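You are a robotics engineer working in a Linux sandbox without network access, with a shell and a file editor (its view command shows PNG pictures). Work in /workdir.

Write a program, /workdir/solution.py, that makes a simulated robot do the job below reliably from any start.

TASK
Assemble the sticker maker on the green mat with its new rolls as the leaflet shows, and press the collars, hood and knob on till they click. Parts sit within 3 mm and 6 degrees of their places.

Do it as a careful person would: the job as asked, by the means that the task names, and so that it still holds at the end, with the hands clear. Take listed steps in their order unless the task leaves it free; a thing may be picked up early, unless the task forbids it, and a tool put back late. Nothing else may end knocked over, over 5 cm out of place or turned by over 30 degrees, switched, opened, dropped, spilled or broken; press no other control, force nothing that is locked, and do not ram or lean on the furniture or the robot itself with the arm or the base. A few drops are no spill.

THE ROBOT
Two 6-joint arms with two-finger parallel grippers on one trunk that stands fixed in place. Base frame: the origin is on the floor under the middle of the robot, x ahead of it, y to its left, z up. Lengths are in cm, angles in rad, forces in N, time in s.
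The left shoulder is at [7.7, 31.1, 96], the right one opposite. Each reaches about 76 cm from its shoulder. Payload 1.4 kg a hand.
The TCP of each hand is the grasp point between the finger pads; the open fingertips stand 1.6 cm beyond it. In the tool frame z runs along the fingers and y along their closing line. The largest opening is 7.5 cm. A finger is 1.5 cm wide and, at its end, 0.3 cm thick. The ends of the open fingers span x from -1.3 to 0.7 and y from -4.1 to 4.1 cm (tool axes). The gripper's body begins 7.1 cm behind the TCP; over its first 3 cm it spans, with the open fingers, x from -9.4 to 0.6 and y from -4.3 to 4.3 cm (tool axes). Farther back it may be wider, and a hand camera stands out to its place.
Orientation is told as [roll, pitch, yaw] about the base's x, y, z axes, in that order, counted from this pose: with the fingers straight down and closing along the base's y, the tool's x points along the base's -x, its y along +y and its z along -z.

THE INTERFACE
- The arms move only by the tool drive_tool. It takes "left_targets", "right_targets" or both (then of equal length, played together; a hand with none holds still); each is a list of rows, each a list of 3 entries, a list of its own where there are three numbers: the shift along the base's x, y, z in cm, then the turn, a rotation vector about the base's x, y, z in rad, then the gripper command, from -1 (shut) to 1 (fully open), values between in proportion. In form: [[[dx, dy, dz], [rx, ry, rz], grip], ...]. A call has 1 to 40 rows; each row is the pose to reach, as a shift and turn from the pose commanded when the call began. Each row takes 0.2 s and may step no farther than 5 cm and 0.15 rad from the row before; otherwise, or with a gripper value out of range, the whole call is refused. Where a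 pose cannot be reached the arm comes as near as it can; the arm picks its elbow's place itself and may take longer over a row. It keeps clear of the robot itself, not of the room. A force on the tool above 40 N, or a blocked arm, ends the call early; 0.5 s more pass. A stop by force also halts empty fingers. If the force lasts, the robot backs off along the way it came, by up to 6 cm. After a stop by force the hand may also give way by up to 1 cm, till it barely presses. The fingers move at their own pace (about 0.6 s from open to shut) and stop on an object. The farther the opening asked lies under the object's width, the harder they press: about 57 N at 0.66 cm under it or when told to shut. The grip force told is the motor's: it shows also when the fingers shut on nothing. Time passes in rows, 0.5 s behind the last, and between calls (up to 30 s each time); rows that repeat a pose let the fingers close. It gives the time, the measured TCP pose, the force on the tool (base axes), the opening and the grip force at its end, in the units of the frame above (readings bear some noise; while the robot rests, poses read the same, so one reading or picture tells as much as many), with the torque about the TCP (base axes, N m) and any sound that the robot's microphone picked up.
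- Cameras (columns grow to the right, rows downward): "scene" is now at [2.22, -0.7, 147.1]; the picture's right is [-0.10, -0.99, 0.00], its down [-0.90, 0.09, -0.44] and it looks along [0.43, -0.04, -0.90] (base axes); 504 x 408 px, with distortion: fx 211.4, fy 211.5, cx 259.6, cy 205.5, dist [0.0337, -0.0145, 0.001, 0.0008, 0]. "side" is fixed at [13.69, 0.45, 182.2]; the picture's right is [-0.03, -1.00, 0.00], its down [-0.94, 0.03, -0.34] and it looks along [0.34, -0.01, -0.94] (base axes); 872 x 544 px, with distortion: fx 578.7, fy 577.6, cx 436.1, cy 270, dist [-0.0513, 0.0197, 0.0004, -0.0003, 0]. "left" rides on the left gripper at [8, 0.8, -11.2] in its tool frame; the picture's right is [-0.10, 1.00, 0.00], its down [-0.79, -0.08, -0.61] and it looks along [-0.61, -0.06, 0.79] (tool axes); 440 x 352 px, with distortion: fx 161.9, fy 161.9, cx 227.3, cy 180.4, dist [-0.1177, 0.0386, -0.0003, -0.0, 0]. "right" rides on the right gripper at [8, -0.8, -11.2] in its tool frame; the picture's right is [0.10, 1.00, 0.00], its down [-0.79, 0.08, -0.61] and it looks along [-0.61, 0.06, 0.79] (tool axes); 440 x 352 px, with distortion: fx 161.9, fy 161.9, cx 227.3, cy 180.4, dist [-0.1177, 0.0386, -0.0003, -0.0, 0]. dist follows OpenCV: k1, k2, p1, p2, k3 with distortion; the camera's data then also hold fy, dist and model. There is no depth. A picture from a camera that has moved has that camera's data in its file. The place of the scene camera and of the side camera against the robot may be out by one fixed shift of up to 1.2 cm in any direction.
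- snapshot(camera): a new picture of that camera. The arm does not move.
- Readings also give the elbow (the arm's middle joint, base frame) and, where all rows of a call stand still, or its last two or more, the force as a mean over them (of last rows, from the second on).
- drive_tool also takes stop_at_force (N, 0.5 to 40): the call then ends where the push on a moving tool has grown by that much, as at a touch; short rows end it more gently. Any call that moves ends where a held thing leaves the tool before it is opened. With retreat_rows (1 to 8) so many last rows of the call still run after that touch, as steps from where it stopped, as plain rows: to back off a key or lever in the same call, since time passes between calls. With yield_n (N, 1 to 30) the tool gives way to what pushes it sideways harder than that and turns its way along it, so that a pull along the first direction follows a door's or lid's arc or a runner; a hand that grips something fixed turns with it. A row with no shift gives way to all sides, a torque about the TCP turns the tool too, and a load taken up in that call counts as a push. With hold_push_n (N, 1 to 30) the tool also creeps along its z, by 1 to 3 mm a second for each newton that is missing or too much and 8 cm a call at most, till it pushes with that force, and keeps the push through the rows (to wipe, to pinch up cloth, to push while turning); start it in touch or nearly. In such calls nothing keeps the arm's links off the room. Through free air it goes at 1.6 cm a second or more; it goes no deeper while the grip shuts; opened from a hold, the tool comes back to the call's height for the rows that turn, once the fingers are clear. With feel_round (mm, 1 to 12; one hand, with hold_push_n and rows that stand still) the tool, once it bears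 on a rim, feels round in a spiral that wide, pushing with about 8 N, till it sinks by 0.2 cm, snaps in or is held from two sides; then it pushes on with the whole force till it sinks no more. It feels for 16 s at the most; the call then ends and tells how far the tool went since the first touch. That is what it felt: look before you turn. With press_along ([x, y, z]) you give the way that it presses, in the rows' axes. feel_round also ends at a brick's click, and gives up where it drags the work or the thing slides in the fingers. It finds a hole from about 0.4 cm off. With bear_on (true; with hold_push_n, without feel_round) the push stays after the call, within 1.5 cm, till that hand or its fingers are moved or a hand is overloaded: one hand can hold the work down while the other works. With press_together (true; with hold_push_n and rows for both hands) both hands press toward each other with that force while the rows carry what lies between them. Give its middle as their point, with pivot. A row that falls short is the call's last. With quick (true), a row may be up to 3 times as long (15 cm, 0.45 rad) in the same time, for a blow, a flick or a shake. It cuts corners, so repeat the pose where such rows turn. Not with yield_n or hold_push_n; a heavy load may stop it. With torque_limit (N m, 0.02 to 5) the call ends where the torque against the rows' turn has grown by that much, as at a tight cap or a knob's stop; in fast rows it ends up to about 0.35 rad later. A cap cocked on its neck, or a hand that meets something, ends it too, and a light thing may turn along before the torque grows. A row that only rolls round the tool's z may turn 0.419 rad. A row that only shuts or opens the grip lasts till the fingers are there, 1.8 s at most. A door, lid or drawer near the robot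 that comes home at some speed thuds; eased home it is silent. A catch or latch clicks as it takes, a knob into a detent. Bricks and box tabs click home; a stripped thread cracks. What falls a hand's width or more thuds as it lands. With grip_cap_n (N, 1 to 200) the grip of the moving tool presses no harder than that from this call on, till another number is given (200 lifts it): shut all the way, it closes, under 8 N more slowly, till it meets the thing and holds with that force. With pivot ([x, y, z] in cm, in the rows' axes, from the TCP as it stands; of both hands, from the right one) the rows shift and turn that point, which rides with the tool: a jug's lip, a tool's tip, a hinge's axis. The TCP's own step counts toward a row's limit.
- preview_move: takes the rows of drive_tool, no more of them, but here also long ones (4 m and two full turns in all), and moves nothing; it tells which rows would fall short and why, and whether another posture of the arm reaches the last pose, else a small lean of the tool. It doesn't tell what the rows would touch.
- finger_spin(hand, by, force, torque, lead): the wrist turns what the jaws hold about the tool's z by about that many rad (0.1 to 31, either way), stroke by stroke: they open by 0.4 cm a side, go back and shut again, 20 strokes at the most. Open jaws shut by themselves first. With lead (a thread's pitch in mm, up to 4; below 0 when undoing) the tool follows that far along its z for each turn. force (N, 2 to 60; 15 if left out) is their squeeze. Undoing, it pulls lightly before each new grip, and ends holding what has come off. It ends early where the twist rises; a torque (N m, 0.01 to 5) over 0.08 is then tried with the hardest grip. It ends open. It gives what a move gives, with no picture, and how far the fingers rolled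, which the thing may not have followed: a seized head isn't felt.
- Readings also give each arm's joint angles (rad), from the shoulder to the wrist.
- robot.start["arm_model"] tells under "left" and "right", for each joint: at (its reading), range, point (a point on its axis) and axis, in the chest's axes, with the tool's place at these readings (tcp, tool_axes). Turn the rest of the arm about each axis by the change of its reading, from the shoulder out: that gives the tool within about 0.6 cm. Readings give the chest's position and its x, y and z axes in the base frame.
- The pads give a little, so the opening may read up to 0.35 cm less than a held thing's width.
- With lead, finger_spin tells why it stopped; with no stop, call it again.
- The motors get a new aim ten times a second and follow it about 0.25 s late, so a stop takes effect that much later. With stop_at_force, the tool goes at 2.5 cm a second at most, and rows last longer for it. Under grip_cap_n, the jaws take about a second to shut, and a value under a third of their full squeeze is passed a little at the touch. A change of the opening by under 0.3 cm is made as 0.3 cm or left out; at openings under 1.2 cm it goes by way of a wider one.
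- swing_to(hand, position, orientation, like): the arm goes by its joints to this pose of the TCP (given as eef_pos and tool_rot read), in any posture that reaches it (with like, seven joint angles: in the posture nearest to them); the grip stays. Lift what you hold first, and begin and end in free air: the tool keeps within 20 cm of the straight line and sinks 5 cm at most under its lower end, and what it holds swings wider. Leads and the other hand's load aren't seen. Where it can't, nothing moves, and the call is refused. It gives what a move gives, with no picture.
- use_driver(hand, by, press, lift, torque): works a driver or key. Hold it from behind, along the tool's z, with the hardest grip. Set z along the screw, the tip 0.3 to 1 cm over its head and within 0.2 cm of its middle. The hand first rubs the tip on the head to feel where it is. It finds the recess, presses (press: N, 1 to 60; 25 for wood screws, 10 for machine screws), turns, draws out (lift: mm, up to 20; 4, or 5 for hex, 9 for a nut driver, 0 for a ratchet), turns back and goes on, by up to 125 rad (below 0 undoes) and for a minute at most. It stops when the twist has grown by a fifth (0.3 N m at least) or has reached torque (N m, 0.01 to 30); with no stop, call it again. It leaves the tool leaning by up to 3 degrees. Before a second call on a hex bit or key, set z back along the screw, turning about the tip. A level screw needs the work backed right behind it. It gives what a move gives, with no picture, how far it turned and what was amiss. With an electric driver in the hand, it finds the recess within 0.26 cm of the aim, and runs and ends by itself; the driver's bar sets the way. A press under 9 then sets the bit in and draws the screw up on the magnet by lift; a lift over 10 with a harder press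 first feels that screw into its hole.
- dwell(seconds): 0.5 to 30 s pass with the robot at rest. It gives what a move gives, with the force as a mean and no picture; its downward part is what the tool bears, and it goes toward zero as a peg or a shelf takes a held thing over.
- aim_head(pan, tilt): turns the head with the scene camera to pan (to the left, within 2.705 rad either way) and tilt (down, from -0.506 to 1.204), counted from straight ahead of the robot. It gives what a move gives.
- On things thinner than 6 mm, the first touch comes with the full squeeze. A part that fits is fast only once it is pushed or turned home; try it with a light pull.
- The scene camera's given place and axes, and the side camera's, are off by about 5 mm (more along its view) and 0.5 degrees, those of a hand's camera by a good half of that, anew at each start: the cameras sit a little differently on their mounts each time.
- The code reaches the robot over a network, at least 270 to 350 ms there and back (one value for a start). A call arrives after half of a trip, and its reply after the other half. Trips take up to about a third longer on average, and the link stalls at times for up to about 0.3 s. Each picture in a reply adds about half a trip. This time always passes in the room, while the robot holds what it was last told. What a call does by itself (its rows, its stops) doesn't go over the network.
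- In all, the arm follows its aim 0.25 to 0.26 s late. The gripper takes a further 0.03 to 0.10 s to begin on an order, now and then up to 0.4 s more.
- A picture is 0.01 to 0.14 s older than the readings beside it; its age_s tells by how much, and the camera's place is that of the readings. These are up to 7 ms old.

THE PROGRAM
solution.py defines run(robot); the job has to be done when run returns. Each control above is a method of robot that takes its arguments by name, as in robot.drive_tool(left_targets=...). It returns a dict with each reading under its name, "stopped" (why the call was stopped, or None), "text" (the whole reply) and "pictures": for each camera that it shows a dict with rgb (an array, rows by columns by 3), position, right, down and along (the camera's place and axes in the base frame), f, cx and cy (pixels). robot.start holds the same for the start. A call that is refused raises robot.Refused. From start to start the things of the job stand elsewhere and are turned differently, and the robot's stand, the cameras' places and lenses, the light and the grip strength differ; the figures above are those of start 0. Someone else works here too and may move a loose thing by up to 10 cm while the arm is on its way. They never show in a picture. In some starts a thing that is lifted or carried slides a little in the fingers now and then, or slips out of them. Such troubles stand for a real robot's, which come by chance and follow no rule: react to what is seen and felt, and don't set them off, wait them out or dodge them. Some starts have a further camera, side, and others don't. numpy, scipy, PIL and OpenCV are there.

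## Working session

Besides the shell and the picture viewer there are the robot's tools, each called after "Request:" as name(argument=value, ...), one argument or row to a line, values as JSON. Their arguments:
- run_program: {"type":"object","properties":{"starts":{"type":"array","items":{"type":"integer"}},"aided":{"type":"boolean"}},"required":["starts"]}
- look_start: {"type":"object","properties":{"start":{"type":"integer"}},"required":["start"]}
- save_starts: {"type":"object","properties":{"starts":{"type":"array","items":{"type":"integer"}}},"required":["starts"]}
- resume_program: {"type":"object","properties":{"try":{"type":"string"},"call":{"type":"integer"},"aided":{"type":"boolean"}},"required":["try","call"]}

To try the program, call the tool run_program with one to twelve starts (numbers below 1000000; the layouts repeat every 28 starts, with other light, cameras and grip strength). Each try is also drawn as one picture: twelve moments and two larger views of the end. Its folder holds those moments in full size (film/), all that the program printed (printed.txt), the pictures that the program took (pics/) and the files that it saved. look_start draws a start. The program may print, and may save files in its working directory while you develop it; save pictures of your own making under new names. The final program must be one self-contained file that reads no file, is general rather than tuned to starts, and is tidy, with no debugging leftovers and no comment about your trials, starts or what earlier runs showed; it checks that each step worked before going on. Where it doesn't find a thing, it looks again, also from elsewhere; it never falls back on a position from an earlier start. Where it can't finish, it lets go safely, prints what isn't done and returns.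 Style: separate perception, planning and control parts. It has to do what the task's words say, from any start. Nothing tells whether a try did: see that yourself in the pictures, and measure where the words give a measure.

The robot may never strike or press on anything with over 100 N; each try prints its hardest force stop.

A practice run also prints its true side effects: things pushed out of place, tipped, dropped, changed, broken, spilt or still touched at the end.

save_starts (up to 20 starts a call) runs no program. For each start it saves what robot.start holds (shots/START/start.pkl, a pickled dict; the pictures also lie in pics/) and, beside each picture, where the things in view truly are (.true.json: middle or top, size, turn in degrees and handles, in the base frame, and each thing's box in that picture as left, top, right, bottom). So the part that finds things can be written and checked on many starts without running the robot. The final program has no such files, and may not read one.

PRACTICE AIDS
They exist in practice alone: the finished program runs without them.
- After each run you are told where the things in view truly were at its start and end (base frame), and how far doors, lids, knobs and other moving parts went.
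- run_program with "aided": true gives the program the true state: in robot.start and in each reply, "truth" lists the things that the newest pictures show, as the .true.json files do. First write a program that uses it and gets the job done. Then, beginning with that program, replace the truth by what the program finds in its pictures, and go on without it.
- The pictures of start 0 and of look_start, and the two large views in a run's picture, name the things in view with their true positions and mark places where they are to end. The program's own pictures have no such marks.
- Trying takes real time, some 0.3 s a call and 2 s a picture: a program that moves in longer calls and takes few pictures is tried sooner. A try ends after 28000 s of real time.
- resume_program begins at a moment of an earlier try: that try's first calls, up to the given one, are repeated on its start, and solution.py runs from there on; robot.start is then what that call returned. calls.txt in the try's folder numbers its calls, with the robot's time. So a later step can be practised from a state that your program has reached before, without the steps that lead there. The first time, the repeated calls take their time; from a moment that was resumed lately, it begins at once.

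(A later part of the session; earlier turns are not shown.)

```bash
cd /workdir; cat src/40_finding.py
```

```text
# =============================================================================================
# Perception: finding the parts
# =============================================================================================

# Colours as hue range (degrees) and least saturation, once the mat has given the white balance.
HUES = {'mat': (180, 230, .2), 'wood': (280, 330, .2), 'pink': (0, 30, .3), 'purple': (38, 70, .35),
        'blue': (110, 165, .17), 'green': (215, 245, .5), 'yellow': (265, 290, .6), 'orange': (291, 315, .6)}
LABELS = {name: k + 1 for k, name in enumerate([*HUES, 'white', 'grey'])}
GREY_AGAINST_MAT = np.array([.33, .17])
PAINT = {'base': [('pink', SHAPES['base'][:1])],
         'hood': [('pink', [HOOD_BAR]), ('grey', [HOOD_SHELL])],
         'adhesive roll': [('orange', SHAPES['adhesive roll'])],
         'backing roll': [('blue', SHAPES['backing roll'])],
         'spool': [('green', SHAPES['spool'])],
         'knob': [('purple', SHAPES['knob'])],
         'guide': [('yellow', [SHAPES['guide'][0]._replace(low=HOLDER.high)])],
         'collar': [('white', SHAPES['collar'])],
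         'roller': [('grey', SHAPES['roller'])]}
# Heights over the ground at which a part's colour is looked for, and the blob's radius there.
SLICES = {'base': ([1.], 7.), 'hood': ([6.3], 1.2), 'adhesive roll': ([2.], 2.5),
          'backing roll': ([2.], 2.5), 'spool': ([2.1], 1.6), 'knob': ([1.], 1.6),
          'guide': ([2.6, .2], 1.), 'collar': ([.6], 1.2), 'roller': ([1.], 1.1)}
ROUND = ('roller', 'spool', 'adhesive roll', 'backing roll', 'collar', 'knob')
SAME_BOTH_WAYS_UP = ('roller', 'adhesive roll', 'backing roll', 'collar', 'guide')
LARGE = ('base', 'hood')
SEARCH_AREA = ((-20., 24.), (-50., 50.))


def middle_of(kind):
    return UP * max(solid.high for solid in SHAPES[kind]) / 2


def colour_labels(view, mat_colour):
    light = np.log(cv2.GaussianBlur(view.rgb, (0, 0), .6) + np.float32(10)) - np.log(mat_colour + 10)
    red, blue = np.moveaxis(light[..., [0, 2]] - light[..., 1:2] - GREY_AGAINST_MAT, -1, 0)
    hue, saturation = np.degrees(np.arctan2(blue, red)) % 360, np.hypot(red, blue)
    labels = np.zeros(hue.shape, np.uint8)
    labels[(saturation < .17) & (light.mean(2) > .45)] = LABELS['white']
    labels[(saturation < .17) & (light.mean(2) < .35)] = LABELS['grey']
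    for name, (low, high, least) in HUES.items():
        labels[(hue > low) & (hue < high) & (saturation > least)] = LABELS[name]
    return labels


def silhouette(view, things):
    """Mask of the pixels that the things, given as (shape, pose), may cover."""
    mask = np.zeros(view.blocked.shape, np.uint8)
    for shape, frame in things:
        for solid in shape:
            points = apply(frame, volume_points([solid], 2., -.25))
            local = apply(inverse(view.frame), points)
            points = points[local[:, 2] > .45 * length(local)]
            if len(points) > 2:
                cv2.fillConvexPoly(mask, cv2.convexHull(np.round(view.project(points)).astype(np.int32)), 1)
    return mask > 0


def colour_votes(sights, colour, points):
    """How much the points are seen in the colour, and how much they are seen at all.

    A sight is a view with a mask of the pixels that tell nothing.
    """
    hits, seen = np.zeros((2,) + points.shape[:-1])
    for view, unknown in sights:
        offset, uv = points - view.eye, view.project(points)
        far = length(offset)
        shown = view.shows(uv, 1) & (offset @ view.frame[:3, 2] > .45 * far) & (offset[..., 2] < -.2 * far)
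        columns, rows = np.moveaxis(np.where(shown[..., None], uv + .5, 0).astype(int), -1, 0)
        weight = (shown & ~unknown[rows, columns]) * np.minimum((25 / far) ** 2, 1)
        label = view.labels[rows, columns]
        hit, bare = label == LABELS[colour], (label == LABELS['mat']) | (label == LABELS['wood'])
        seen += weight * np.where(hit | bare, 1, .3)
        hits += weight * hit
    return hits, seen


def colour_match(kind, frames, sights):
    """The share of the part that is seen in its colour, for a stack of poses."""
    shares = []
    for colour, solids in PAINT[kind]:
        size = max(2 * max(solid[2:-2]) for solid in solids)
        local = volume_points(solids, max(.8, size / 11), .15)
        hits, seen = colour_votes(sights, colour, apply(frames, local))
        shares.append(hits.sum(1) / (seen.sum(1) + .05 * len(local)))
    return np.mean(shares, 0)


def ground_height(points, things):
    """Height of the table, the mat or a large flat part under each point."""
    height = np.where((abs(points[..., :2]) <= MAT_HALF).all(-1), 0, -MAT_THICKNESS)
    for shape, frame in things:
        slab = shape[0]
        if isinstance(slab, Box) and slab.half_y > 5:
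            local = (points[..., :2] - frame[:2, 3]) @ frame[:2, :2]
            height = np.where((abs(local) <= slab[2:4]).all(-1), frame[2, 3] + slab.high, height)
    return height


def rested(kind, turns, spots, things):
    """Poses in which the part, turned so and with its middle over the spots, touches the ground."""
    local = volume_points(SHAPES[kind][:3], 3. if kind in LARGE else .6) - middle_of(kind)
    points = apply(pose(turns, np.c_[spots, np.zeros(len(spots))]), local)
    height = (ground_height(points, things) - points[..., 2]).max(1)
    return pose(turns, np.c_[spots, height] - turns @ middle_of(kind))


def resting_turns(kind, spot):
    """The ways in which a part may rest at a spot: upright, lying, or leaning on the mat's edge."""
    half_turn = about(2, np.radians(np.arange(0, 180, 15)))
    if kind in LARGE:
        return [half_turn]
    lying = half_turn @ about(0, np.pi / 2)
    if kind not in SAME_BOTH_WAYS_UP or kind == 'guide':
        lying = np.r_[lying, about(2, np.pi) @ lying]
    if kind == 'guide':
        return [half_turn, lying]
    families = [np.eye(3)[None], lying]
    for axis in (0, 1):
        if abs(abs(spot[axis]) - MAT_HALF[axis]) < 3.5:
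            hinge = np.cross(UP, np.eye(3)[axis] * np.sign(spot[axis]))
            families += [rotation(np.outer(np.radians(leans), hinge)) for leans in ((12, 18, 24), (31, 38, 46))]
    return families


def likely_spots(kind, sights, things, count):
    """Places where the views agree on a blob of the part's colour and size."""
    cell, (heights, radius) = .4, SLICES[kind]
    grid = np.stack(np.meshgrid(*(np.arange(*span, cell) for span in SEARCH_AREA), [0.], indexing='ij'), -1)[:, :, 0]
    ground, score = ground_height(grid, things), 0
    for height in heights:
        hits, seen = colour_votes(sights, PAINT[kind][0][0], grid + UP * (ground + height)[..., None])
        share = hits / (seen + .1)
        inner, outer = (cv2.GaussianBlur(share, (0, 0), k * radius / cell) for k in (.5, 1.5))
        score = np.maximum(score, inner - outer)
    reach = 2 * int(1.2 * radius / cell) + 1
    peaks = (score == cv2.dilate(score, np.ones((reach, reach), np.uint8))) & (score > max(.06, .35 * score.max()))
    return grid[peaks][np.argsort(-score[peaks])[:count], :2]


def closest_sights(sights, point, count=6):
    def nearness(sight):
        view, unknown = sight
        uv = view.project(point)
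        shown = view.shows(uv) and not unknown[int(uv[1]), int(uv[0])]
        return (.1 + shown) * max(unit(point - view.eye) @ view.frame[:3, 2] - .45, 0) ** .3 / length(point - view.eye)
    return sorted(sights, key=nearness, reverse=True)[:count]


def colour_pose(kind, turns, spot, sights, things):
    """The pose near a spot, turned in about one of these ways, that fills the part's colour best."""
    spots = np.tile(spot, (len(turns), 1))
    moves = np.mgrid[-1:2, -1:2, -1:2].reshape(3, -1).T[np.argsort(np.arange(27) != 13)]
    for step, keep in ((.8, 4), (.7, 3), (.5, 2), (.3, 2), (.2, 1), (.1, 1)):
        tried_turns = (about(2, moves[:, 2] * step * .15) @ turns[:, None]).reshape(-1, 3, 3)
        tried_spots = (spots[:, None] + moves[:, :2] * step).reshape(-1, 2)
        frames = rested(kind, tried_turns, tried_spots, things)
        match = colour_match(kind, frames, sights).reshape(len(turns), -1)
        kept = np.argsort(-match.max(1))[:keep]
        best = kept * len(moves) + match.argmax(1)[kept]
        turns, spots = tried_turns[best], tried_spots[best]
    return frames[best[0]], match.max()


def is_upright(frame):
    return tilt_of(frame) < .05


def refined(shape, frame, views, things, reaches=(3, 2, 1.5, 1.5), free=False):
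    """Fits a resting part to the edges. Unless it leans or is set free, it stays flat on its ground."""
    opaque = [thing for thing in things if thing[0] is not SHAPES['hood']]
    flat = abs(np.sin(2 * tilt_of(frame))) < .06 and not free
    doubt = np.array([1, 1, .002, .0005, .0005, .3] if flat else [.5, .5, .2, .15, .15, .3])
    return fit_edges(shape, frame, views, doubt, opaque, reaches, .4 if shape[0][2] > 5 else .25)


def sights_for(kind, views, things):
    """The views, each with the pixels that other things cover. The base's plate hides nothing."""
    if kind != 'hood':
        things = [(SPINDLES + SPINDLE_STUBS if shape is SHAPES['base'] else shape, frame) for shape, frame in things]
    return [(view, silhouette(view, things)) for view in views]


def find_part(kind, views, things, furniture=()):
    """The likeliest pose of a part of this kind beside the known things, and a score up to 1."""
    sights, wide = sights_for(kind, views, things), (5, 4, 3, 2, 1.5, 1.5)
    best_score, best_frame = 0., None
    for spot in likely_spots(kind, sights, things, 4):
        near = closest_sights(sights, np.r_[spot, 1.])
        close_views = [view for view, _ in near]

        def score_of(fit):
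            return fit.support * (1 + 2 * colour_match(kind, fit.frame[None], near)[0]) / 3 * min(fit.count / 15, 1)

        guesses = [colour_pose(kind, turns, spot, near, things) for turns in resting_turns(kind, spot)]
        frames = [frame for frame, match in guesses if match > .3]
        if kind in LARGE:
            frames += [frame @ flat_pose(0, 0, yaw=np.pi) for frame in frames]
        fits = [refined(SHAPES[kind], frame, close_views, things, wide) for frame in frames]
        if not fits:
            continue
        fit = max(fits, key=lambda fit: score_of(fit) + .04 * is_upright(fit.frame))
        freed = refined(SHAPES[kind], fit.frame, close_views, things, wide, free=True)
        if score_of(freed) > score_of(fit) + .1:
            fit = freed
        middle = apply(fit.frame, middle_of(kind))
        if score_of(fit) > best_score and middle[0] > SEARCH_AREA[0][0] and distance(middle, furniture) > .6:
            best_score, best_frame = score_of(fit), fit.frame
    return best_frame, best_score


def find_leaflet(views):
    """The leaflet as a slab that leans back from its white foot behind the mat, or None."""
    xs, ys = np.arange(MAT_HALF[0] + 2, 34, .5), np.arange(-60, 60, .5)
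    grid = np.stack(np.meshgrid(xs, ys, [-MAT_THICKNESS], indexing='ij'), -1)[:, :, 0]
    hits, seen = colour_votes([(view, view.blocked) for view in views], 'white', grid)
    paper = cv2.morphologyEx((hits > .4 * seen + .02).astype(np.uint8), cv2.MORPH_OPEN, np.ones((3, 9), np.uint8))
    if paper.sum() < 100:
        return None
    front = np.argmax(paper.any(1))
    span = ys[paper[front:front + 8].any(0)]
    sheet = Box(1., 0, 1., max(np.ptp(span) / 2, 21.), -1., 30.)
    return [sheet], pose(about(1, .38), (xs[front] - .5, (span[0] + span[-1]) / 2, -MAT_THICKNESS))


def fit_in_hand(kind, held, view, mount, others, slack=1.):
    """Fits a held part in the tool's frame, where the pads leave it free in their plane alone."""
    from_world = mount @ inverse(view.frame)
    view = copy(view)
    view.frame = mount
    others = [(shape, from_world @ frame) for shape, frame in others if shape is not SHAPES['hood']]
    doubt = np.array([.3, .03, .3, .01, .1, .01]) * slack
    reaches = (6, 4, 3, 2, 1.5, 1.5) if slack > .5 else (1.5, 1.5)
    return fit_edges(SHAPES[kind], held, [view], doubt, others, reaches, .5 if kind in LARGE else .2)


# ---- What is known of the table ----

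KIT = ['base', 'hood', 'adhesive roll', 'backing roll', 'spool', 'knob', 'guide', 'collar', 'collar',
       'roller', 'roller']
GROUND = [([Box(0, 0, 200., 200., -20., -MAT_THICKNESS), Box(0, 0, *MAT_HALF, -20., 0)], np.eye(4))]


class Part:
    """A part of the kit. It lies at frame, or sits on the base at seat, or is held or lost."""

    def __init__(self, kind):
        self.kind, self.shape = kind, SHAPES[kind]
        self.frame = self.seat = self.last_seen = None
        self.held = False
        self.valid_from, self.inspected, self.searches = 0, None, 0

    @property
    def lost(self):
        return self.frame is None and self.seat is None and not self.held


class Scene:
    """The parts, the furniture and the views that they are known from."""

    def __init__(self):
        self.parts = [Part(kind) for kind in KIT]
        self.base = self.parts[0]
        self.furniture = [([HOLDER], HOLDER_POSE)]
        self.views = []

    def frame_of(self, part):
        if part.seat is None or self.base.frame is None:
            return part.frame
        return self.base.frame @ part.seat

    def things(self, *without):
        frames = [(part, self.frame_of(part)) for part in self.parts if part not in without]
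        return [(part.shape, frame) for part, frame in frames if frame is not None]

    def obstacles(self, *without):
        return self.things(*without) + self.furniture + GROUND

    def assembly(self):
        """The shape of the base with the opaque parts that sit on it."""
        solids = list(self.base.shape)
        for part in self.parts:
            if part.seat is not None and part.kind != 'hood':
                x, y, z = part.seat[:3, 3]
                solids += [s._replace(x=s.x + x, y=s.y + y, low=s.low + z, high=s.high + z) for s in part.shape]
        return solids

    def lose(self, part, point=None):
        """Forgets where a part is, and that the views so far could tell."""
        part.last_seen = apply(self.frame_of(part), middle_of(part.kind)) if point is None else point
        self.set_down(part, None)

    def set_down(self, part, frame):
        part.frame, part.seat, part.held, part.valid_from = frame, None, False, len(self.views)

    def add(self, view):
        """Takes in a view, and loses the parts that it should show and does not."""
        missing = [part for part in self.parts if part.frame is not None and self.denies(view, part)]
        for part in missing:
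            print('The %s is no longer where it was.' % part.kind)
            self.lose(part)
        self.views.append(view)

    def denies(self, view, part):
        colour, solids = PAINT[part.kind][0]
        points = apply(part.frame, volume_points(solids, 2. if part.kind == 'base' else .8, .3))
        if length(points.mean(0) - view.eye) > 36 or view.shows(view.project(points)).mean() < .5:
            return False
        hits, seen = colour_votes(sights_for(part.kind, [view], self.things(part)), colour, points)
        return (seen > 0).mean() > .5 and hits.sum() < (.6 if part.kind == 'base' else .3) * seen.sum()

    def find(self, part):
        """Looks for a part in the views that are still valid for it."""
        views = self.views[part.valid_from:][-16:]
        frame, score = find_part(part.kind, views, self.things(part), self.furniture) if views else (None, 0)
        if score > (.27 if part.kind == 'hood' else .42):
            part.frame = frame
            return True
        return False
```

```bash
cd /workdir; cat src/50_planning.py src/60_arm.py
```

```text
# =============================================================================================
# Planning: how to hold a part, and by which stations it gets to its seat
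# =============================================================================================

# The seat is in the base's frame. At entry above it the part meets its pin, and above clear it
# is free of its neighbours too.
Step = namedtuple('Step', 'kind seat entry clear clicks')
STEPS = ([Step('roller', flat_pose(p.x, p.y, PLATE_TOP), 3.35, 3.8, False) for p in ROLLER_PINS]
         + [Step('guide', flat_pose(SLOT.x, SLOT.y, PLATE_TOP), 1.08, 1.08, False),
            Step('spool', flat_pose(SPOOL_PIN.x, SPOOL_PIN.y, PLATE_TOP), 2.55, 2.65, False)]
         + [Step(kind, flat_pose(s.x, s.y, PLATE_TOP), 3.85, 3.85, False)
            for kind, s in zip(('adhesive roll', 'backing roll'), SPINDLES)]
         + [Step('collar', flat_pose(s.x, s.y, s.high), .85, .85, True) for s in SPINDLES]
         + [Step('hood', flat_pose(0, 0, PLATE_TOP), .7, 1.3, True),
            Step('knob', flat_pose(SPOOL_PIN.x, SPOOL_PIN.y, PLATE_TOP + SPOOL_STUB.low), 1., 1., True)])

# A place to grip. The point lies by depth beyond the TCP, the fingertips stay above the floor,
# and the yaws (degrees) turn the closing line away from the part's y axis.
Handle = namedtuple('Handle', 'point yaws width depth floor cost')
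ROLL_HANDLES = [Handle((0, 0, 2.6), [0], 5., .5, .3, 0)]
HANDLES = {
    'roller': [Handle((0, 0, 2.7), [0], 2., .6, .3, 0), Handle((0, 0, 3.1), [0], 2., 1.1, .3, .4),
               Handle((0, 0, 2.3), [0], 2., 1.1, .3, .6)],
    'guide': [Handle((0, 0, 2.9), [90, 270], 3.4, .6, .3, 0)],
    'spool': [Handle((0, 0, 4.55), [0], 4.2, .6, .3, 0), Handle((0, 0, 2.6), [0], 2.38, .9, .6, 1.)],
    'adhesive roll': ROLL_HANDLES,
    'backing roll': ROLL_HANDLES,
    'collar': [Handle((0, 0, .7), [0], 2.36, 1.15, .27, 0)],
    'hood': [Handle((0, 0, 6.3), [90, 270], 3.86, .9, 5.6, 0), Handle((0, 0, 6.3), [0, 180], 1.26, .9, 5.6, .3)],
    'knob': [Handle((0, 0, 1.1), [0], 3.32, .9, .35, 0), Handle((0, 0, 1.4), [0], 3.32, 1.15, .35, .6)],
    'base': [Handle((1.2, 0, 2.3), [0, 180], 2.68, 1., 1.4, 0),
             *[Handle((p.x, p.y, 2.6), range(0, 360, 30), .58, .9, 1.4, 1.) for p in ROLLER_PINS],
             *[Handle((s.x, s.y, 3.2), range(0, 360, 30), 1.2, .5, 1.4, 2.5) for s in SPINDLES]],
}
FINGER_GAP = .65
LEG_COST = 4.
MOST_LEAN = np.radians(64)

Hold = namedtuple('Hold', 'frame width cost')
Leg = namedtuple('Leg', 'arm hold take put last cost')


@lru_cache(None)
def gripper_balls(opening, side):
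    """The gripper as rows of x, y, z and radius, in the tool's frame."""
    balls = []
    for z in (1.5, 1.1, .7, .3, -.2, -.8, -1.4, -2.2, -3.1, -4., -4.9, -6.3):
        low, high, thick = (np.interp(-z, -FINGER_SECTIONS[:, 0], column) for column in FINGER_SECTIONS[:, 1:].T)
        radius = min(thick / 2, .45)
        layers = np.linspace(radius, thick - radius, int(np.ceil(thick / .9)))
        xs = np.linspace(low + radius, high - radius, int((high - low) / max(.35, 2.2 * radius)) + 2)
        balls += [(x, sign * (opening / 2 + y), z, radius) for x in xs for y in layers for sign in (-1, 1)]
    balls += [(x, y, -7.6, 1.3) for x in np.linspace(-8.5, 0, 5) for y in np.linspace(-3.4, 3.4, 4)]
    balls += [(-4.4, 0, z, 3.5) for z in (-11, -14, -17)]
    balls += [(x, .1 * x * side, -11.6, 1.2) for x in (1, 3, 5)] + [(8.3, .8 * side, -11.5, 2.)]
    return np.array(balls)


def part_balls(kind, frame):
    """A part as balls, in the frame that its pose is given in."""
    step = 1.5 if kind in LARGE else 1.
    points = apply(frame, volume_points(SHAPES[kind], step))
    return np.c_[points, np.zeros(len(points))]


def clearance(tools, balls, obstacles):
    """The least gap, up to 3 cm, between the balls and the obstacles for each pose of the tool."""
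    return (distance(apply(tools, balls[:, :3]), obstacles, 3. + balls[:, 3]) - balls[:, 3]).min(-1)


@lru_cache(None)
def holds_for(kind):
    """The poses of the tool in the part's frame in which nothing but the pads touch it."""
    pitches = np.r_[-35:66:5, -135:-40:10, 75:160:10] if kind not in LARGE else np.r_[-10:56:8]
    holds = []
    for handle, pitch in product(HANDLES[kind], np.radians(pitches)):
        tips = handle.floor + (1.6 - handle.depth) * np.cos(pitch) + .6 * abs(np.sin(pitch))
        point = np.r_[handle.point[:2], max(handle.point[2], tips)]
        for turn in tool_turn(np.radians(handle.yaws), pitch):
            frame = pose(turn, point - handle.depth * turn[:, 2])
            openings = handle.width + np.array([.4, .9, 2 * FINGER_GAP])
            if all(clearance(frame, gripper_balls(o, 0), [(SHAPES[kind], np.eye(4))]) > .12 for o in openings):
                holds.append(Hold(frame, handle.width, handle.cost))
    return holds


def lookalikes(kind, frame):
    """The poses of a part that cannot be told from this one."""
    turns = about(2, np.radians(np.arange(0, 360, 10))) if kind in ROUND else np.eye(3)[None]
    if kind == 'guide':
        turns = about(2, [0, np.pi])
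    if kind in SAME_BOTH_WAYS_UP and tilt_of(frame) > 1:
        turns = np.r_[turns, turns @ about(1, np.pi)]
    return frame @ pose(turns, middle_of(kind) - turns @ middle_of(kind))


def posture_costs(arm, tools):
    """How awkward each tool pose is for the arm; infinite where it cannot be had."""
    lean, slant = np.arccos(np.clip(-tools[..., 2, 2], -1, 1)), abs(tools[..., 2, 1])
    costs = np.full(lean.shape, np.inf)
    sane = (lean < MOST_LEAN) & (slant < .37)
    q = arm.model.joints(tools[sane])
    margin = np.minimum(arm.model.margin(tools[sane]), arm.model.margin(shifted(tools[sane], 5 * UP)) + .03)
    costs[sane] = np.where(margin > .025, 1.5 * lean[sane] ** 2 + 12 * slant[sane] ** 2 + .1 * q[:, 5] ** 2
                           + 2.5 * np.exp(-np.maximum(margin, 0) / .07), np.inf)
    return costs


def crowding_costs(tools, frames, kind, width, side, obstacles):
    """How near the hand comes to things as it goes straight down to a part at frames and shuts."""
    lifts = shifted(tools[:, None], np.outer([0, .8, 2., 3.5, 5.], UP))
    wide = gripper_balls(width + 2 * FINGER_GAP, side)
    gaps = np.minimum(clearance(lifts, wide, obstacles), clearance(lifts, gripper_balls(width, side), obstacles))
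    own = clearance(inverse(frames)[:, None] @ lifts, wide, [(SHAPES[kind], np.eye(4))]).min(1)
    costs = 4 * np.exp(-np.maximum(gaps[:, 1:].min(1), 0) / .3)
    return np.where((gaps.min(1) > .08) & (own > .15), costs, np.inf)


class Station:
    """A place where a part is taken or put, in any of several poses, and what each hold costs there.

    The costs leave out crowding until they are checked.
    """

    def __init__(self, kind, frames, arms, holds, obstacles, extra=0., weight=1.):
        self.kind, self.frames, self.arms, self.holds, self.obstacles = kind, frames, arms, holds, obstacles
        tools = frames @ np.array([hold.frame for hold in holds])[:, None]
        self.each = np.array([weight * posture_costs(arm, tools) + extra for arm in arms])
        self.costs = self.each.min(-1)
        self.checked = np.zeros(self.costs.shape, bool)

    def check(self, choice):
        """Makes the cost of one arm and hold exact; tells whether it already was."""
        if self.checked[choice]:
            return True
        costs, hold = self.each[choice], self.holds[choice[1]]
        tried = np.flatnonzero(np.isfinite(costs))
        costs[tried] += crowding_costs(self.frames[tried] @ hold.frame, self.frames[tried], self.kind,
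                                       hold.width, self.arms[choice[0]].side, self.obstacles)
        self.costs[choice], self.checked[choice] = costs.min(), True
        return False

    def best_frame(self, choice):
        return self.frames[np.argmin(self.each[choice])]


def cheapest_route(takes, puts, allowed):
    """The first leg of the cheapest way from takes[0] to puts[0]; the other stations are relays."""
    arms, holds = takes[0].arms, takes[0].holds
    hold_costs = np.array([hold.cost for hold in holds]) + LEG_COST
    take, put = (np.array([station.costs for station in stations]) for stations in (takes, puts))
    legs = (take[:, None] + put + hold_costs).min((2, 3)) + np.where(allowed, 0, np.inf)
    while True:
        to_go, route = [legs[:, 0]], [0]
        for _ in range(2):
            to_go.append((legs + np.r_[0, to_go[-1][1:]]).min(1))
        if not np.isfinite(to_go[-1][0]):
            return None
        for rest in (to_go[1], to_go[0], np.full(len(puts), np.inf)):
            route.append(int(np.argmin(legs[route[-1]] + np.r_[0, rest[1:]])))
            if route[-1] == 0:
                break
        choices = [np.unravel_index(np.argmin(take[i] + put[j] + hold_costs), take.shape[1:])
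                   for i, j in zip(route[:-1], route[1:])]
        exact = True
        for i, j, choice in zip(route[:-1], route[1:], choices):
            if not (takes[i].check(choice) and puts[j].check(choice)):
                exact, take[i], put[j] = False, takes[i].costs, puts[j].costs
                legs[i] = (take[i] + put + hold_costs).min((1, 2)) + np.where(allowed[i], 0, np.inf)
                legs[:, j] = (take + put[j] + hold_costs).min((1, 2)) + np.where(allowed[:, j], 0, np.inf)
                break
        if exact:
            first = choices[0]
            return Leg(arms[first[0]], holds[first[1]], takes[0].best_frame(first),
                       puts[route[1]].best_frame(first), route[1] == 0, to_go[-1][0])


def free_poses(kind, turns, things, count, apart, near):
    """Roomy poses on the mat for a part, some way apart, with what each costs."""
    spots = np.mgrid[-12:13:2, -28:29:2].reshape(2, -1).T.astype(float)
    frames = rested(kind, np.repeat(turns, len(spots), 0), np.tile(spots, (len(turns), 1)), [])
    points = apply(frames, volume_points(SHAPES[kind][:1 if kind in LARGE else 3], 2.5))
    room = distance(points, things, 6.).min(1)
    rim = (MAT_HALF - abs(points[..., :2])).min((1, 2))
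    middles = apply(frames, middle_of(kind))[:, :2]
    costs = np.where((room > 1.2) & (rim > (0 if kind in LARGE else 2)),
                     1.5 * np.exp(-room / 2) + .015 * length(middles - near[:2]), np.inf)
    chosen = []
    for k in np.argsort(costs)[:np.isfinite(costs).sum()]:
        rivals = [j for j in chosen if j // len(spots) == k // len(spots)]
        if len(rivals) < count and all(length(middles[k] - middles[j]) >= apart for j in rivals):
            chosen.append(k)
    return frames[chosen], costs[chosen]


def leaning_poses(kind, frames):
    """An upright round part may be let go leaning a little, as it then rights itself."""
    if kind not in ROUND or not is_upright(frames[0]):
        return frames, np.zeros(len(frames))
    rim = np.array([-SHAPES[kind][0].radius, 0, 0])
    leans = [np.eye(4)] + [pose(about(1, angle), rim * -np.sign(angle) + about(1, angle) @ rim * np.sign(angle))
                           for angle in (.1, .2)]
    return np.concatenate([frames @ lean for lean in leans]), np.repeat([0, 1.5, 3.], len(frames))


def relay_poses(scene, part, near, standing):
    """Where a part may be set down on the way: upright, and also lying if it does not stand yet."""
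    things = scene.things(part) + scene.furniture
    if part.kind == 'guide':
        return [], []
    if part.kind in LARGE:
        return free_poses(part.kind, about(2, np.radians(np.arange(0, 360, 30))), things, 3, 8., near)
    frames, costs = free_poses(part.kind, np.eye(3)[None], things, 24, 5.5, near)
    if not standing:
        turns = about(2, np.radians(np.arange(0, 360, 45))) @ about(0, np.pi / 2)
        lying, lying_costs = free_poses(part.kind, turns, things, 5, 9., near)
        frames, costs = np.r_[frames, lying], np.r_[costs, lying_costs]
    return frames, costs


def plan_leg(scene, part, goals, arms, goal_costs=0.):
    """The next carry that brings a part toward one of the goal poses, or None."""
    kind, holds, obstacles = part.kind, holds_for(part.kind), scene.obstacles(part)
    takes = [Station(kind, lookalikes(kind, part.frame), arms, holds, obstacles)]
    puts = [Station(kind, goals, arms, holds, obstacles, goal_costs, 1.3)]
    sure = is_upright(part.frame) or kind not in ROUND
    direct = cheapest_route(takes, puts, np.array([[sure]]))
    if direct and direct.cost < 2 * LEG_COST + 1 or kind == 'base':
        return direct
    near = (part.frame[:3, 3] + goals[0, :3, 3]) / 2
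    upright = [sure]
    for frame, cost in zip(*relay_poses(scene, part, near, tilt_of(part.frame) < 1)):
        frames = lookalikes(kind, frame)
        takes.append(Station(kind, frames, arms, holds, obstacles))
        frames, extra = leaning_poses(kind, frames)
        puts.append(Station(kind, frames, arms, holds, obstacles, extra + cost))
        upright.append(is_upright(frame))
    allowed = np.ones((len(takes), len(puts)), bool)
    allowed[:, 0] = upright
    return cheapest_route(takes, puts, allowed)


def plan_held(scene, part, goals, arm, hold, goal_costs=0.):
    """The best of the goal poses for a part that is already in the hand, or None."""
    station = Station(part.kind, goals, [arm], [hold], scene.obstacles(part), goal_costs)
    station.check((0, 0))
    return station.best_frame((0, 0)) if np.isfinite(station.costs[0, 0]) else None


def base_goals(scene, arms):
    """Poses, with costs, to which the base is worth moving as it overhangs the mat or lies far off."""
    pins = np.array([step.seat[:3, 3] for step in STEPS])
    shoulders = np.array([apply(arm.model.from_base, shoulder(arm.side)) for arm in arms])

    def strain(frames):
        points = apply(frames, pins)[..., :2]
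        reach = length(points[..., None, :] - shoulders[:, :2]).min(-1).max(-1)
        overhang = (abs(points) - MAT_HALF + 1.5).max((-1, -2))
        return .4 * np.maximum(reach - 57, 0) + 8 * (overhang > 0)

    here = scene.base.frame
    turns = about(2, yaw_of(here) + np.radians([0, -15, 15]))
    frames, costs = free_poses('base', turns, scene.things(scene.base) + scene.furniture, 99, 0., here[:3, 3])
    costs = strain(frames) + costs + .05 * length(frames[:, :2, 3] - here[:2, 3]) + abs(wrapped(yaw_of(frames) - yaw_of(here)))
    worthwhile = [k for k in np.argsort(costs)[:20] if costs[k] < strain(here) - .5]
    return frames[worthwhile], costs[worthwhile]


# ---- Free moves and viewpoints ----

def raised(tool, balls, obstacles, least):
    """The pose straight above, by least or more, at which the hand is well clear of everything."""
    tools = shifted(tool, np.outer(least + np.arange(0, 12, .5), UP))
    return tools[np.argmax(np.r_[clearance(tools[:-1], balls, obstacles) > 1.3, True])]


def safe_route(arm, goal, balls, obstacles, lowest):
    """Poses by which the hand goes up, over everything at the least height that will do, and down."""
    best = None
    for level in lowest + np.arange(0, 20, 1.5):
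        ends = np.array([shifted(end, UP * max(level - end[2, 3], 0)) for end in (arm.pose, goal)])
        tools = arm.model.rough_pose(np.linspace(*within_limits(arm.model.joints(ends)), 30))
        tools = shifted(tools, np.linspace(*(ends[:, :3, 3] - tools[[0, -1], :3, 3]), 30))
        room = clearance(tools, balls, obstacles).min()
        if best is None or room > best[0]:
            best = room, [*ends, goal]
        if room > 1.8:
            break
    return best[1]


def viewpoint(arm, target, yaw, far, balls, obstacles):
    """A pose from which the hand's camera sees the target past the fingertips, or None."""
    sight = unit(np.array([-.3, 0, 1.]))
    for pitch in np.radians(np.arange(0, 50, 4)):
        turn = tool_turn(yaw, pitch)
        tools = pose(turn, target - (arm.mount[:3, 3] + np.outer(far + np.arange(20), sight)) @ turn.T)
        tools = tools[(tools[:, 2, 3] > (13 if far > 20 else 9)) & (clearance(tools, balls, obstacles) > 2.5)]
        if len(tools) and arm.model.margin(tools[0]) > .1:
            return tools[0]
    return None

# =============================================================================================
# Control: one arm
# =============================================================================================

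ROW_SHIFT, ROW_TURN, MOST_ROWS = 4.5, .135, 38
CORRECTION = .7  # the arm tends to overshoot in small moves
JOINT_STIFFNESS = 100 * np.array([80., 80., 80., 10., 10., 10.])  # N cm per rad


class Mishap(Exception):
    """Something did not go as planned."""


class Impasse(Exception):
    """There is no way to go on with the job."""


class ArmModel:
    """Learns from the grid how the hand's true pose differs from the pose that is read.

    The state holds joint offsets, sag under gravity, offsets of the tool and of the robot's
    base, and a remainder that fades as the arm moves on.
    """

    LOCAL = np.array([.08] * 3 + [.003] * 3)
    SPREAD = np.r_[[.03] * 6, [3e-4] * 4, [.2] * 3, [.004] * 3, [1.3] * 3, [.01, .01, .015], LOCAL]

    def __init__(self, side, mat):
        self.side, self.from_base = side, inverse(mat)
        self.state, self.covariance = np.zeros(len(self.SPREAD)), np.diag(self.SPREAD ** 2)
        self.last = None

    def nearness(self, read):
        if self.last is None:
            return 0.
        moved = twist_between(self.last, read)
        return np.exp(-(length(moved[:3]) / 15) ** 2 - (length(moved[3:]) / .6) ** 2)

    def features(self, read):
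        jac = jacobian(joints_for(read, self.side), self.side)
        jac = np.kron(np.eye(2), self.from_base[:3, :3]) @ jac
        nominal = self.from_base @ read
        world = np.eye(6)
        world[:3, 3:] = np.cross(np.eye(3), nominal[:3, 3]).T
        return np.c_[jac, jac[:, 1:5] * jac[2, 1:5], np.kron(np.eye(2), nominal[:3, :3]), world,
                     np.eye(6) * self.nearness(read)]

    def true_pose(self, read):
        return twisted(self.from_base @ read, self.features(read) @ self.state)

    def read_pose(self, true):
        read = inverse(self.from_base) @ true
        for _ in range(3):
            read = inverse(self.from_base) @ twisted(self.from_base @ read, twist_between(self.true_pose(read), true))
        return read

    def joints(self, true):
        """Roughly the joint readings for a true pose or a stack of them."""
        offset = pose(rotation(self.state[19:22]), self.state[16:19])
        return joints_for(inverse(offset @ self.from_base) @ true, self.side) - self.state[:6]

    def margin(self, true):
        """The joints' room at a true pose or a stack, both as they are read and as the links stand."""
        q = self.joints(true)
        links = pose(self.from_base[:3, :3].T @ true[..., :3, :3], forward(q, self.side)[..., :3, 3])
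        return np.minimum(joint_margin(q), joint_margin(joints_for(links, self.side)))

    def rough_pose(self, q):
        offset = pose(rotation(self.state[19:22]), self.state[16:19])
        return offset @ self.from_base @ forward(q + self.state[:6], self.side)

    def doubt(self, read):
        rows = self.features(read)[:2]
        return np.sqrt(np.diag(rows @ self.covariance @ rows.T).max() + .2 ** 2)

    def learn(self, read, true, spread):
        fade = np.r_[np.ones(len(self.state) - 6), np.full(6, self.nearness(read))]
        self.state *= fade
        self.covariance *= np.outer(fade, fade)
        self.covariance[-6:, -6:] += np.diag(self.LOCAL ** 2 * (1.3 - fade[-1] ** 2))
        self.last = read
        rows = self.features(read)
        surprise = twist_between(self.from_base @ read, true) - rows @ self.state
        gain = self.covariance @ rows.T @ np.linalg.inv(rows @ self.covariance @ rows.T + np.diag(spread ** 2))
        self.state += gain @ surprise
        self.covariance -= gain @ rows @ self.covariance


class Arm:
    """Moves one hand to poses given in the mat's frame and takes its pictures."""

    def __init__(self, robot, name):
        self.robot, self.name, self.side = robot, name, SIDES[name]
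        self.grip, self.clicks, self.mat_colour = 1., 0, None
        self.take(robot.start)
        view = View(robot.start['pictures'][name])
        self.told_mount = inverse(self.read) @ view.told
        self.mount = fit_mount(self.told_mount, [view], self.width)[0]
        self.model = ArmModel(self.side, np.eye(4))

    def take(self, reply):
        turn = Rotation.from_euler('xyz', reply[self.name + '_tool_rot']).as_matrix()
        self.read = pose(turn @ FINGERS_DOWN, reply[self.name + '_eef_pos'])
        self.width = reply[self.name + '_grip_width']
        self.clicks += sum(line.startswith('heard') and ('snap' in line or 'click' in line)
                           for line in reply.get('text', '').splitlines())

    @property
    def pose(self):
        return self.model.true_pose(self.read)

    def drive(self, twists):
        """Plays shifts and turns, given along the base's axes from the commanded pose."""
        rows = [[list(map(float, t[:3])), list(map(float, t[3:])), self.grip] for t in twists]
        try:
            reply = self.robot.drive_tool(**{self.name + '_targets': rows})
        except self.robot.Refused as refusal:
            raise Mishap('a move was refused (%s)' % refusal)
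        self.take(reply)
        if reply['stopped']:
            raise Mishap('the %s hand was stopped (%s)' % (self.name, reply['stopped']))

    def follow(self, reads):
        """Goes through read poses that lie close to one another."""
        start = self.read
        while len(reads):
            twists = []
            for read in reads[:MOST_ROWS]:
                twists.append(twist_between(start, read))
                if length(twists[-1][3:]) > 2.6:
                    break
            self.drive(twists)
            start, reads = reads[len(twists) - 1], reads[len(twists):]

    def way_to(self, goal):
        return twist_between(self.read, self.model.read_pose(goal))

    def shift(self, twist, step, rests=2):
        """A straight move, with rows at its end in which the arm comes to rest."""
        count = int(max(length(twist[:3]) / step, length(twist[3:]) / ROW_TURN)) + 1
        self.follow([twisted(self.read, twist * min((k + 1) / count, 1)) for k in range(count + rests)])

    def move(self, goal, step=2.):
        self.shift(self.way_to(goal), step)

    def steer(self, goal, down):
        """Goes down by so much, and makes up for most of what the hand lies beside the goal."""
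        twist = CORRECTION * self.way_to(goal)
        twist[2] = -down
        self.shift(twist, .3)

    def settle(self, goal, within, tries):
        """Corrects the pose, as the soft joints come to rest beside their aim. Tells what is left."""
        for left in range(tries, -1, -1):
            twist = twist_between(self.pose, goal)
            off = max(length(twist[:2]), .5 * abs(twist[2]), 7 * length(twist[3:]))
            if off < within or not left:
                return off
            self.shift(self.way_to(goal) * (1 if off > .3 else CORRECTION), .8)

    def swing(self, goals):
        """A move by the joints through several poses."""
        joints = [joints_for(self.read, self.side)]
        joints += [within_limits(joints_for(self.model.read_pose(goal), self.side)) for goal in goals]
        rows = []
        for start, goal in zip(joints[:-1], joints[1:]):
            fine = forward(np.linspace(start, goal, 201), self.side)
            steps = np.maximum(length(np.diff(fine[:, :3, 3], axis=0)) / ROW_SHIFT,
                               length(rotvec(fine[1:, :3, :3] @ inverse(fine[:-1])[:, :3, :3])) / ROW_TURN)
            way = np.r_[0, np.cumsum(steps)]
            if way[-1] > .02:
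                rows += list(fine[np.searchsorted(way, np.linspace(0, way[-1], int(way[-1] * 1.05) + 2)[1:] - 1e-9)])
        self.follow(rows)

    def lead_for(self, force, point):
        """How far the command must lead the hand for a pure force at a point, as the joints give."""
        q, to_base = joints_for(self.read, self.side), self.model.from_base[:3, :3].T
        wrench = np.r_[to_base @ force, to_base @ np.cross(point - self.pose[:3, 3], force)]
        return twist_between(self.read, forward(q + jacobian(q, self.side).T @ wrench / JOINT_STIFFNESS, self.side))

    def aim_opening(self, opening):
        """The fingers go to this opening with the next move."""
        self.grip = float(np.clip(2 * opening / FULL_OPENING - 1, -1, 1))

    def set_opening(self, opening):
        self.aim_opening(opening)
        self.drive([np.zeros(6)])

    def look(self):
        """A picture whose camera pose comes from the grid where enough of it is in view."""
        view = View(self.robot.snapshot(camera=self.name)['pictures'][self.name])
        self.read = view.told @ inverse(self.told_mount)
        view.block_hand(self.mount, self.width)
        view.frame = self.pose @ self.mount
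        doubt = self.model.doubt(self.read)
        found = register_on_grid(view, doubt)
        if found and found[1] > 4 and length(twist_between(view.frame, found[0].frame)[3:]) < .03 + .1 * doubt:
            spread = found[0].spread
            spread = np.r_[np.full(3, .02 + length(spread[:3])), np.full(3, .001 + length(spread[3:]))]
            self.model.learn(self.read, found[0].frame @ inverse(self.mount), spread)
            view.frame, view.on_grid = found[0].frame, True
        green = mat_and_wood(cv2.medianBlur(view.rgb, 3))[0] & ~view.blocked
        if green.sum() > 1500 or self.mat_colour is None:
            self.mat_colour = np.median(view.rgb[green], 0) if green.any() else np.array([90., 125, 100])
        view.labels = colour_labels(view, self.mat_colour)
        return view
```

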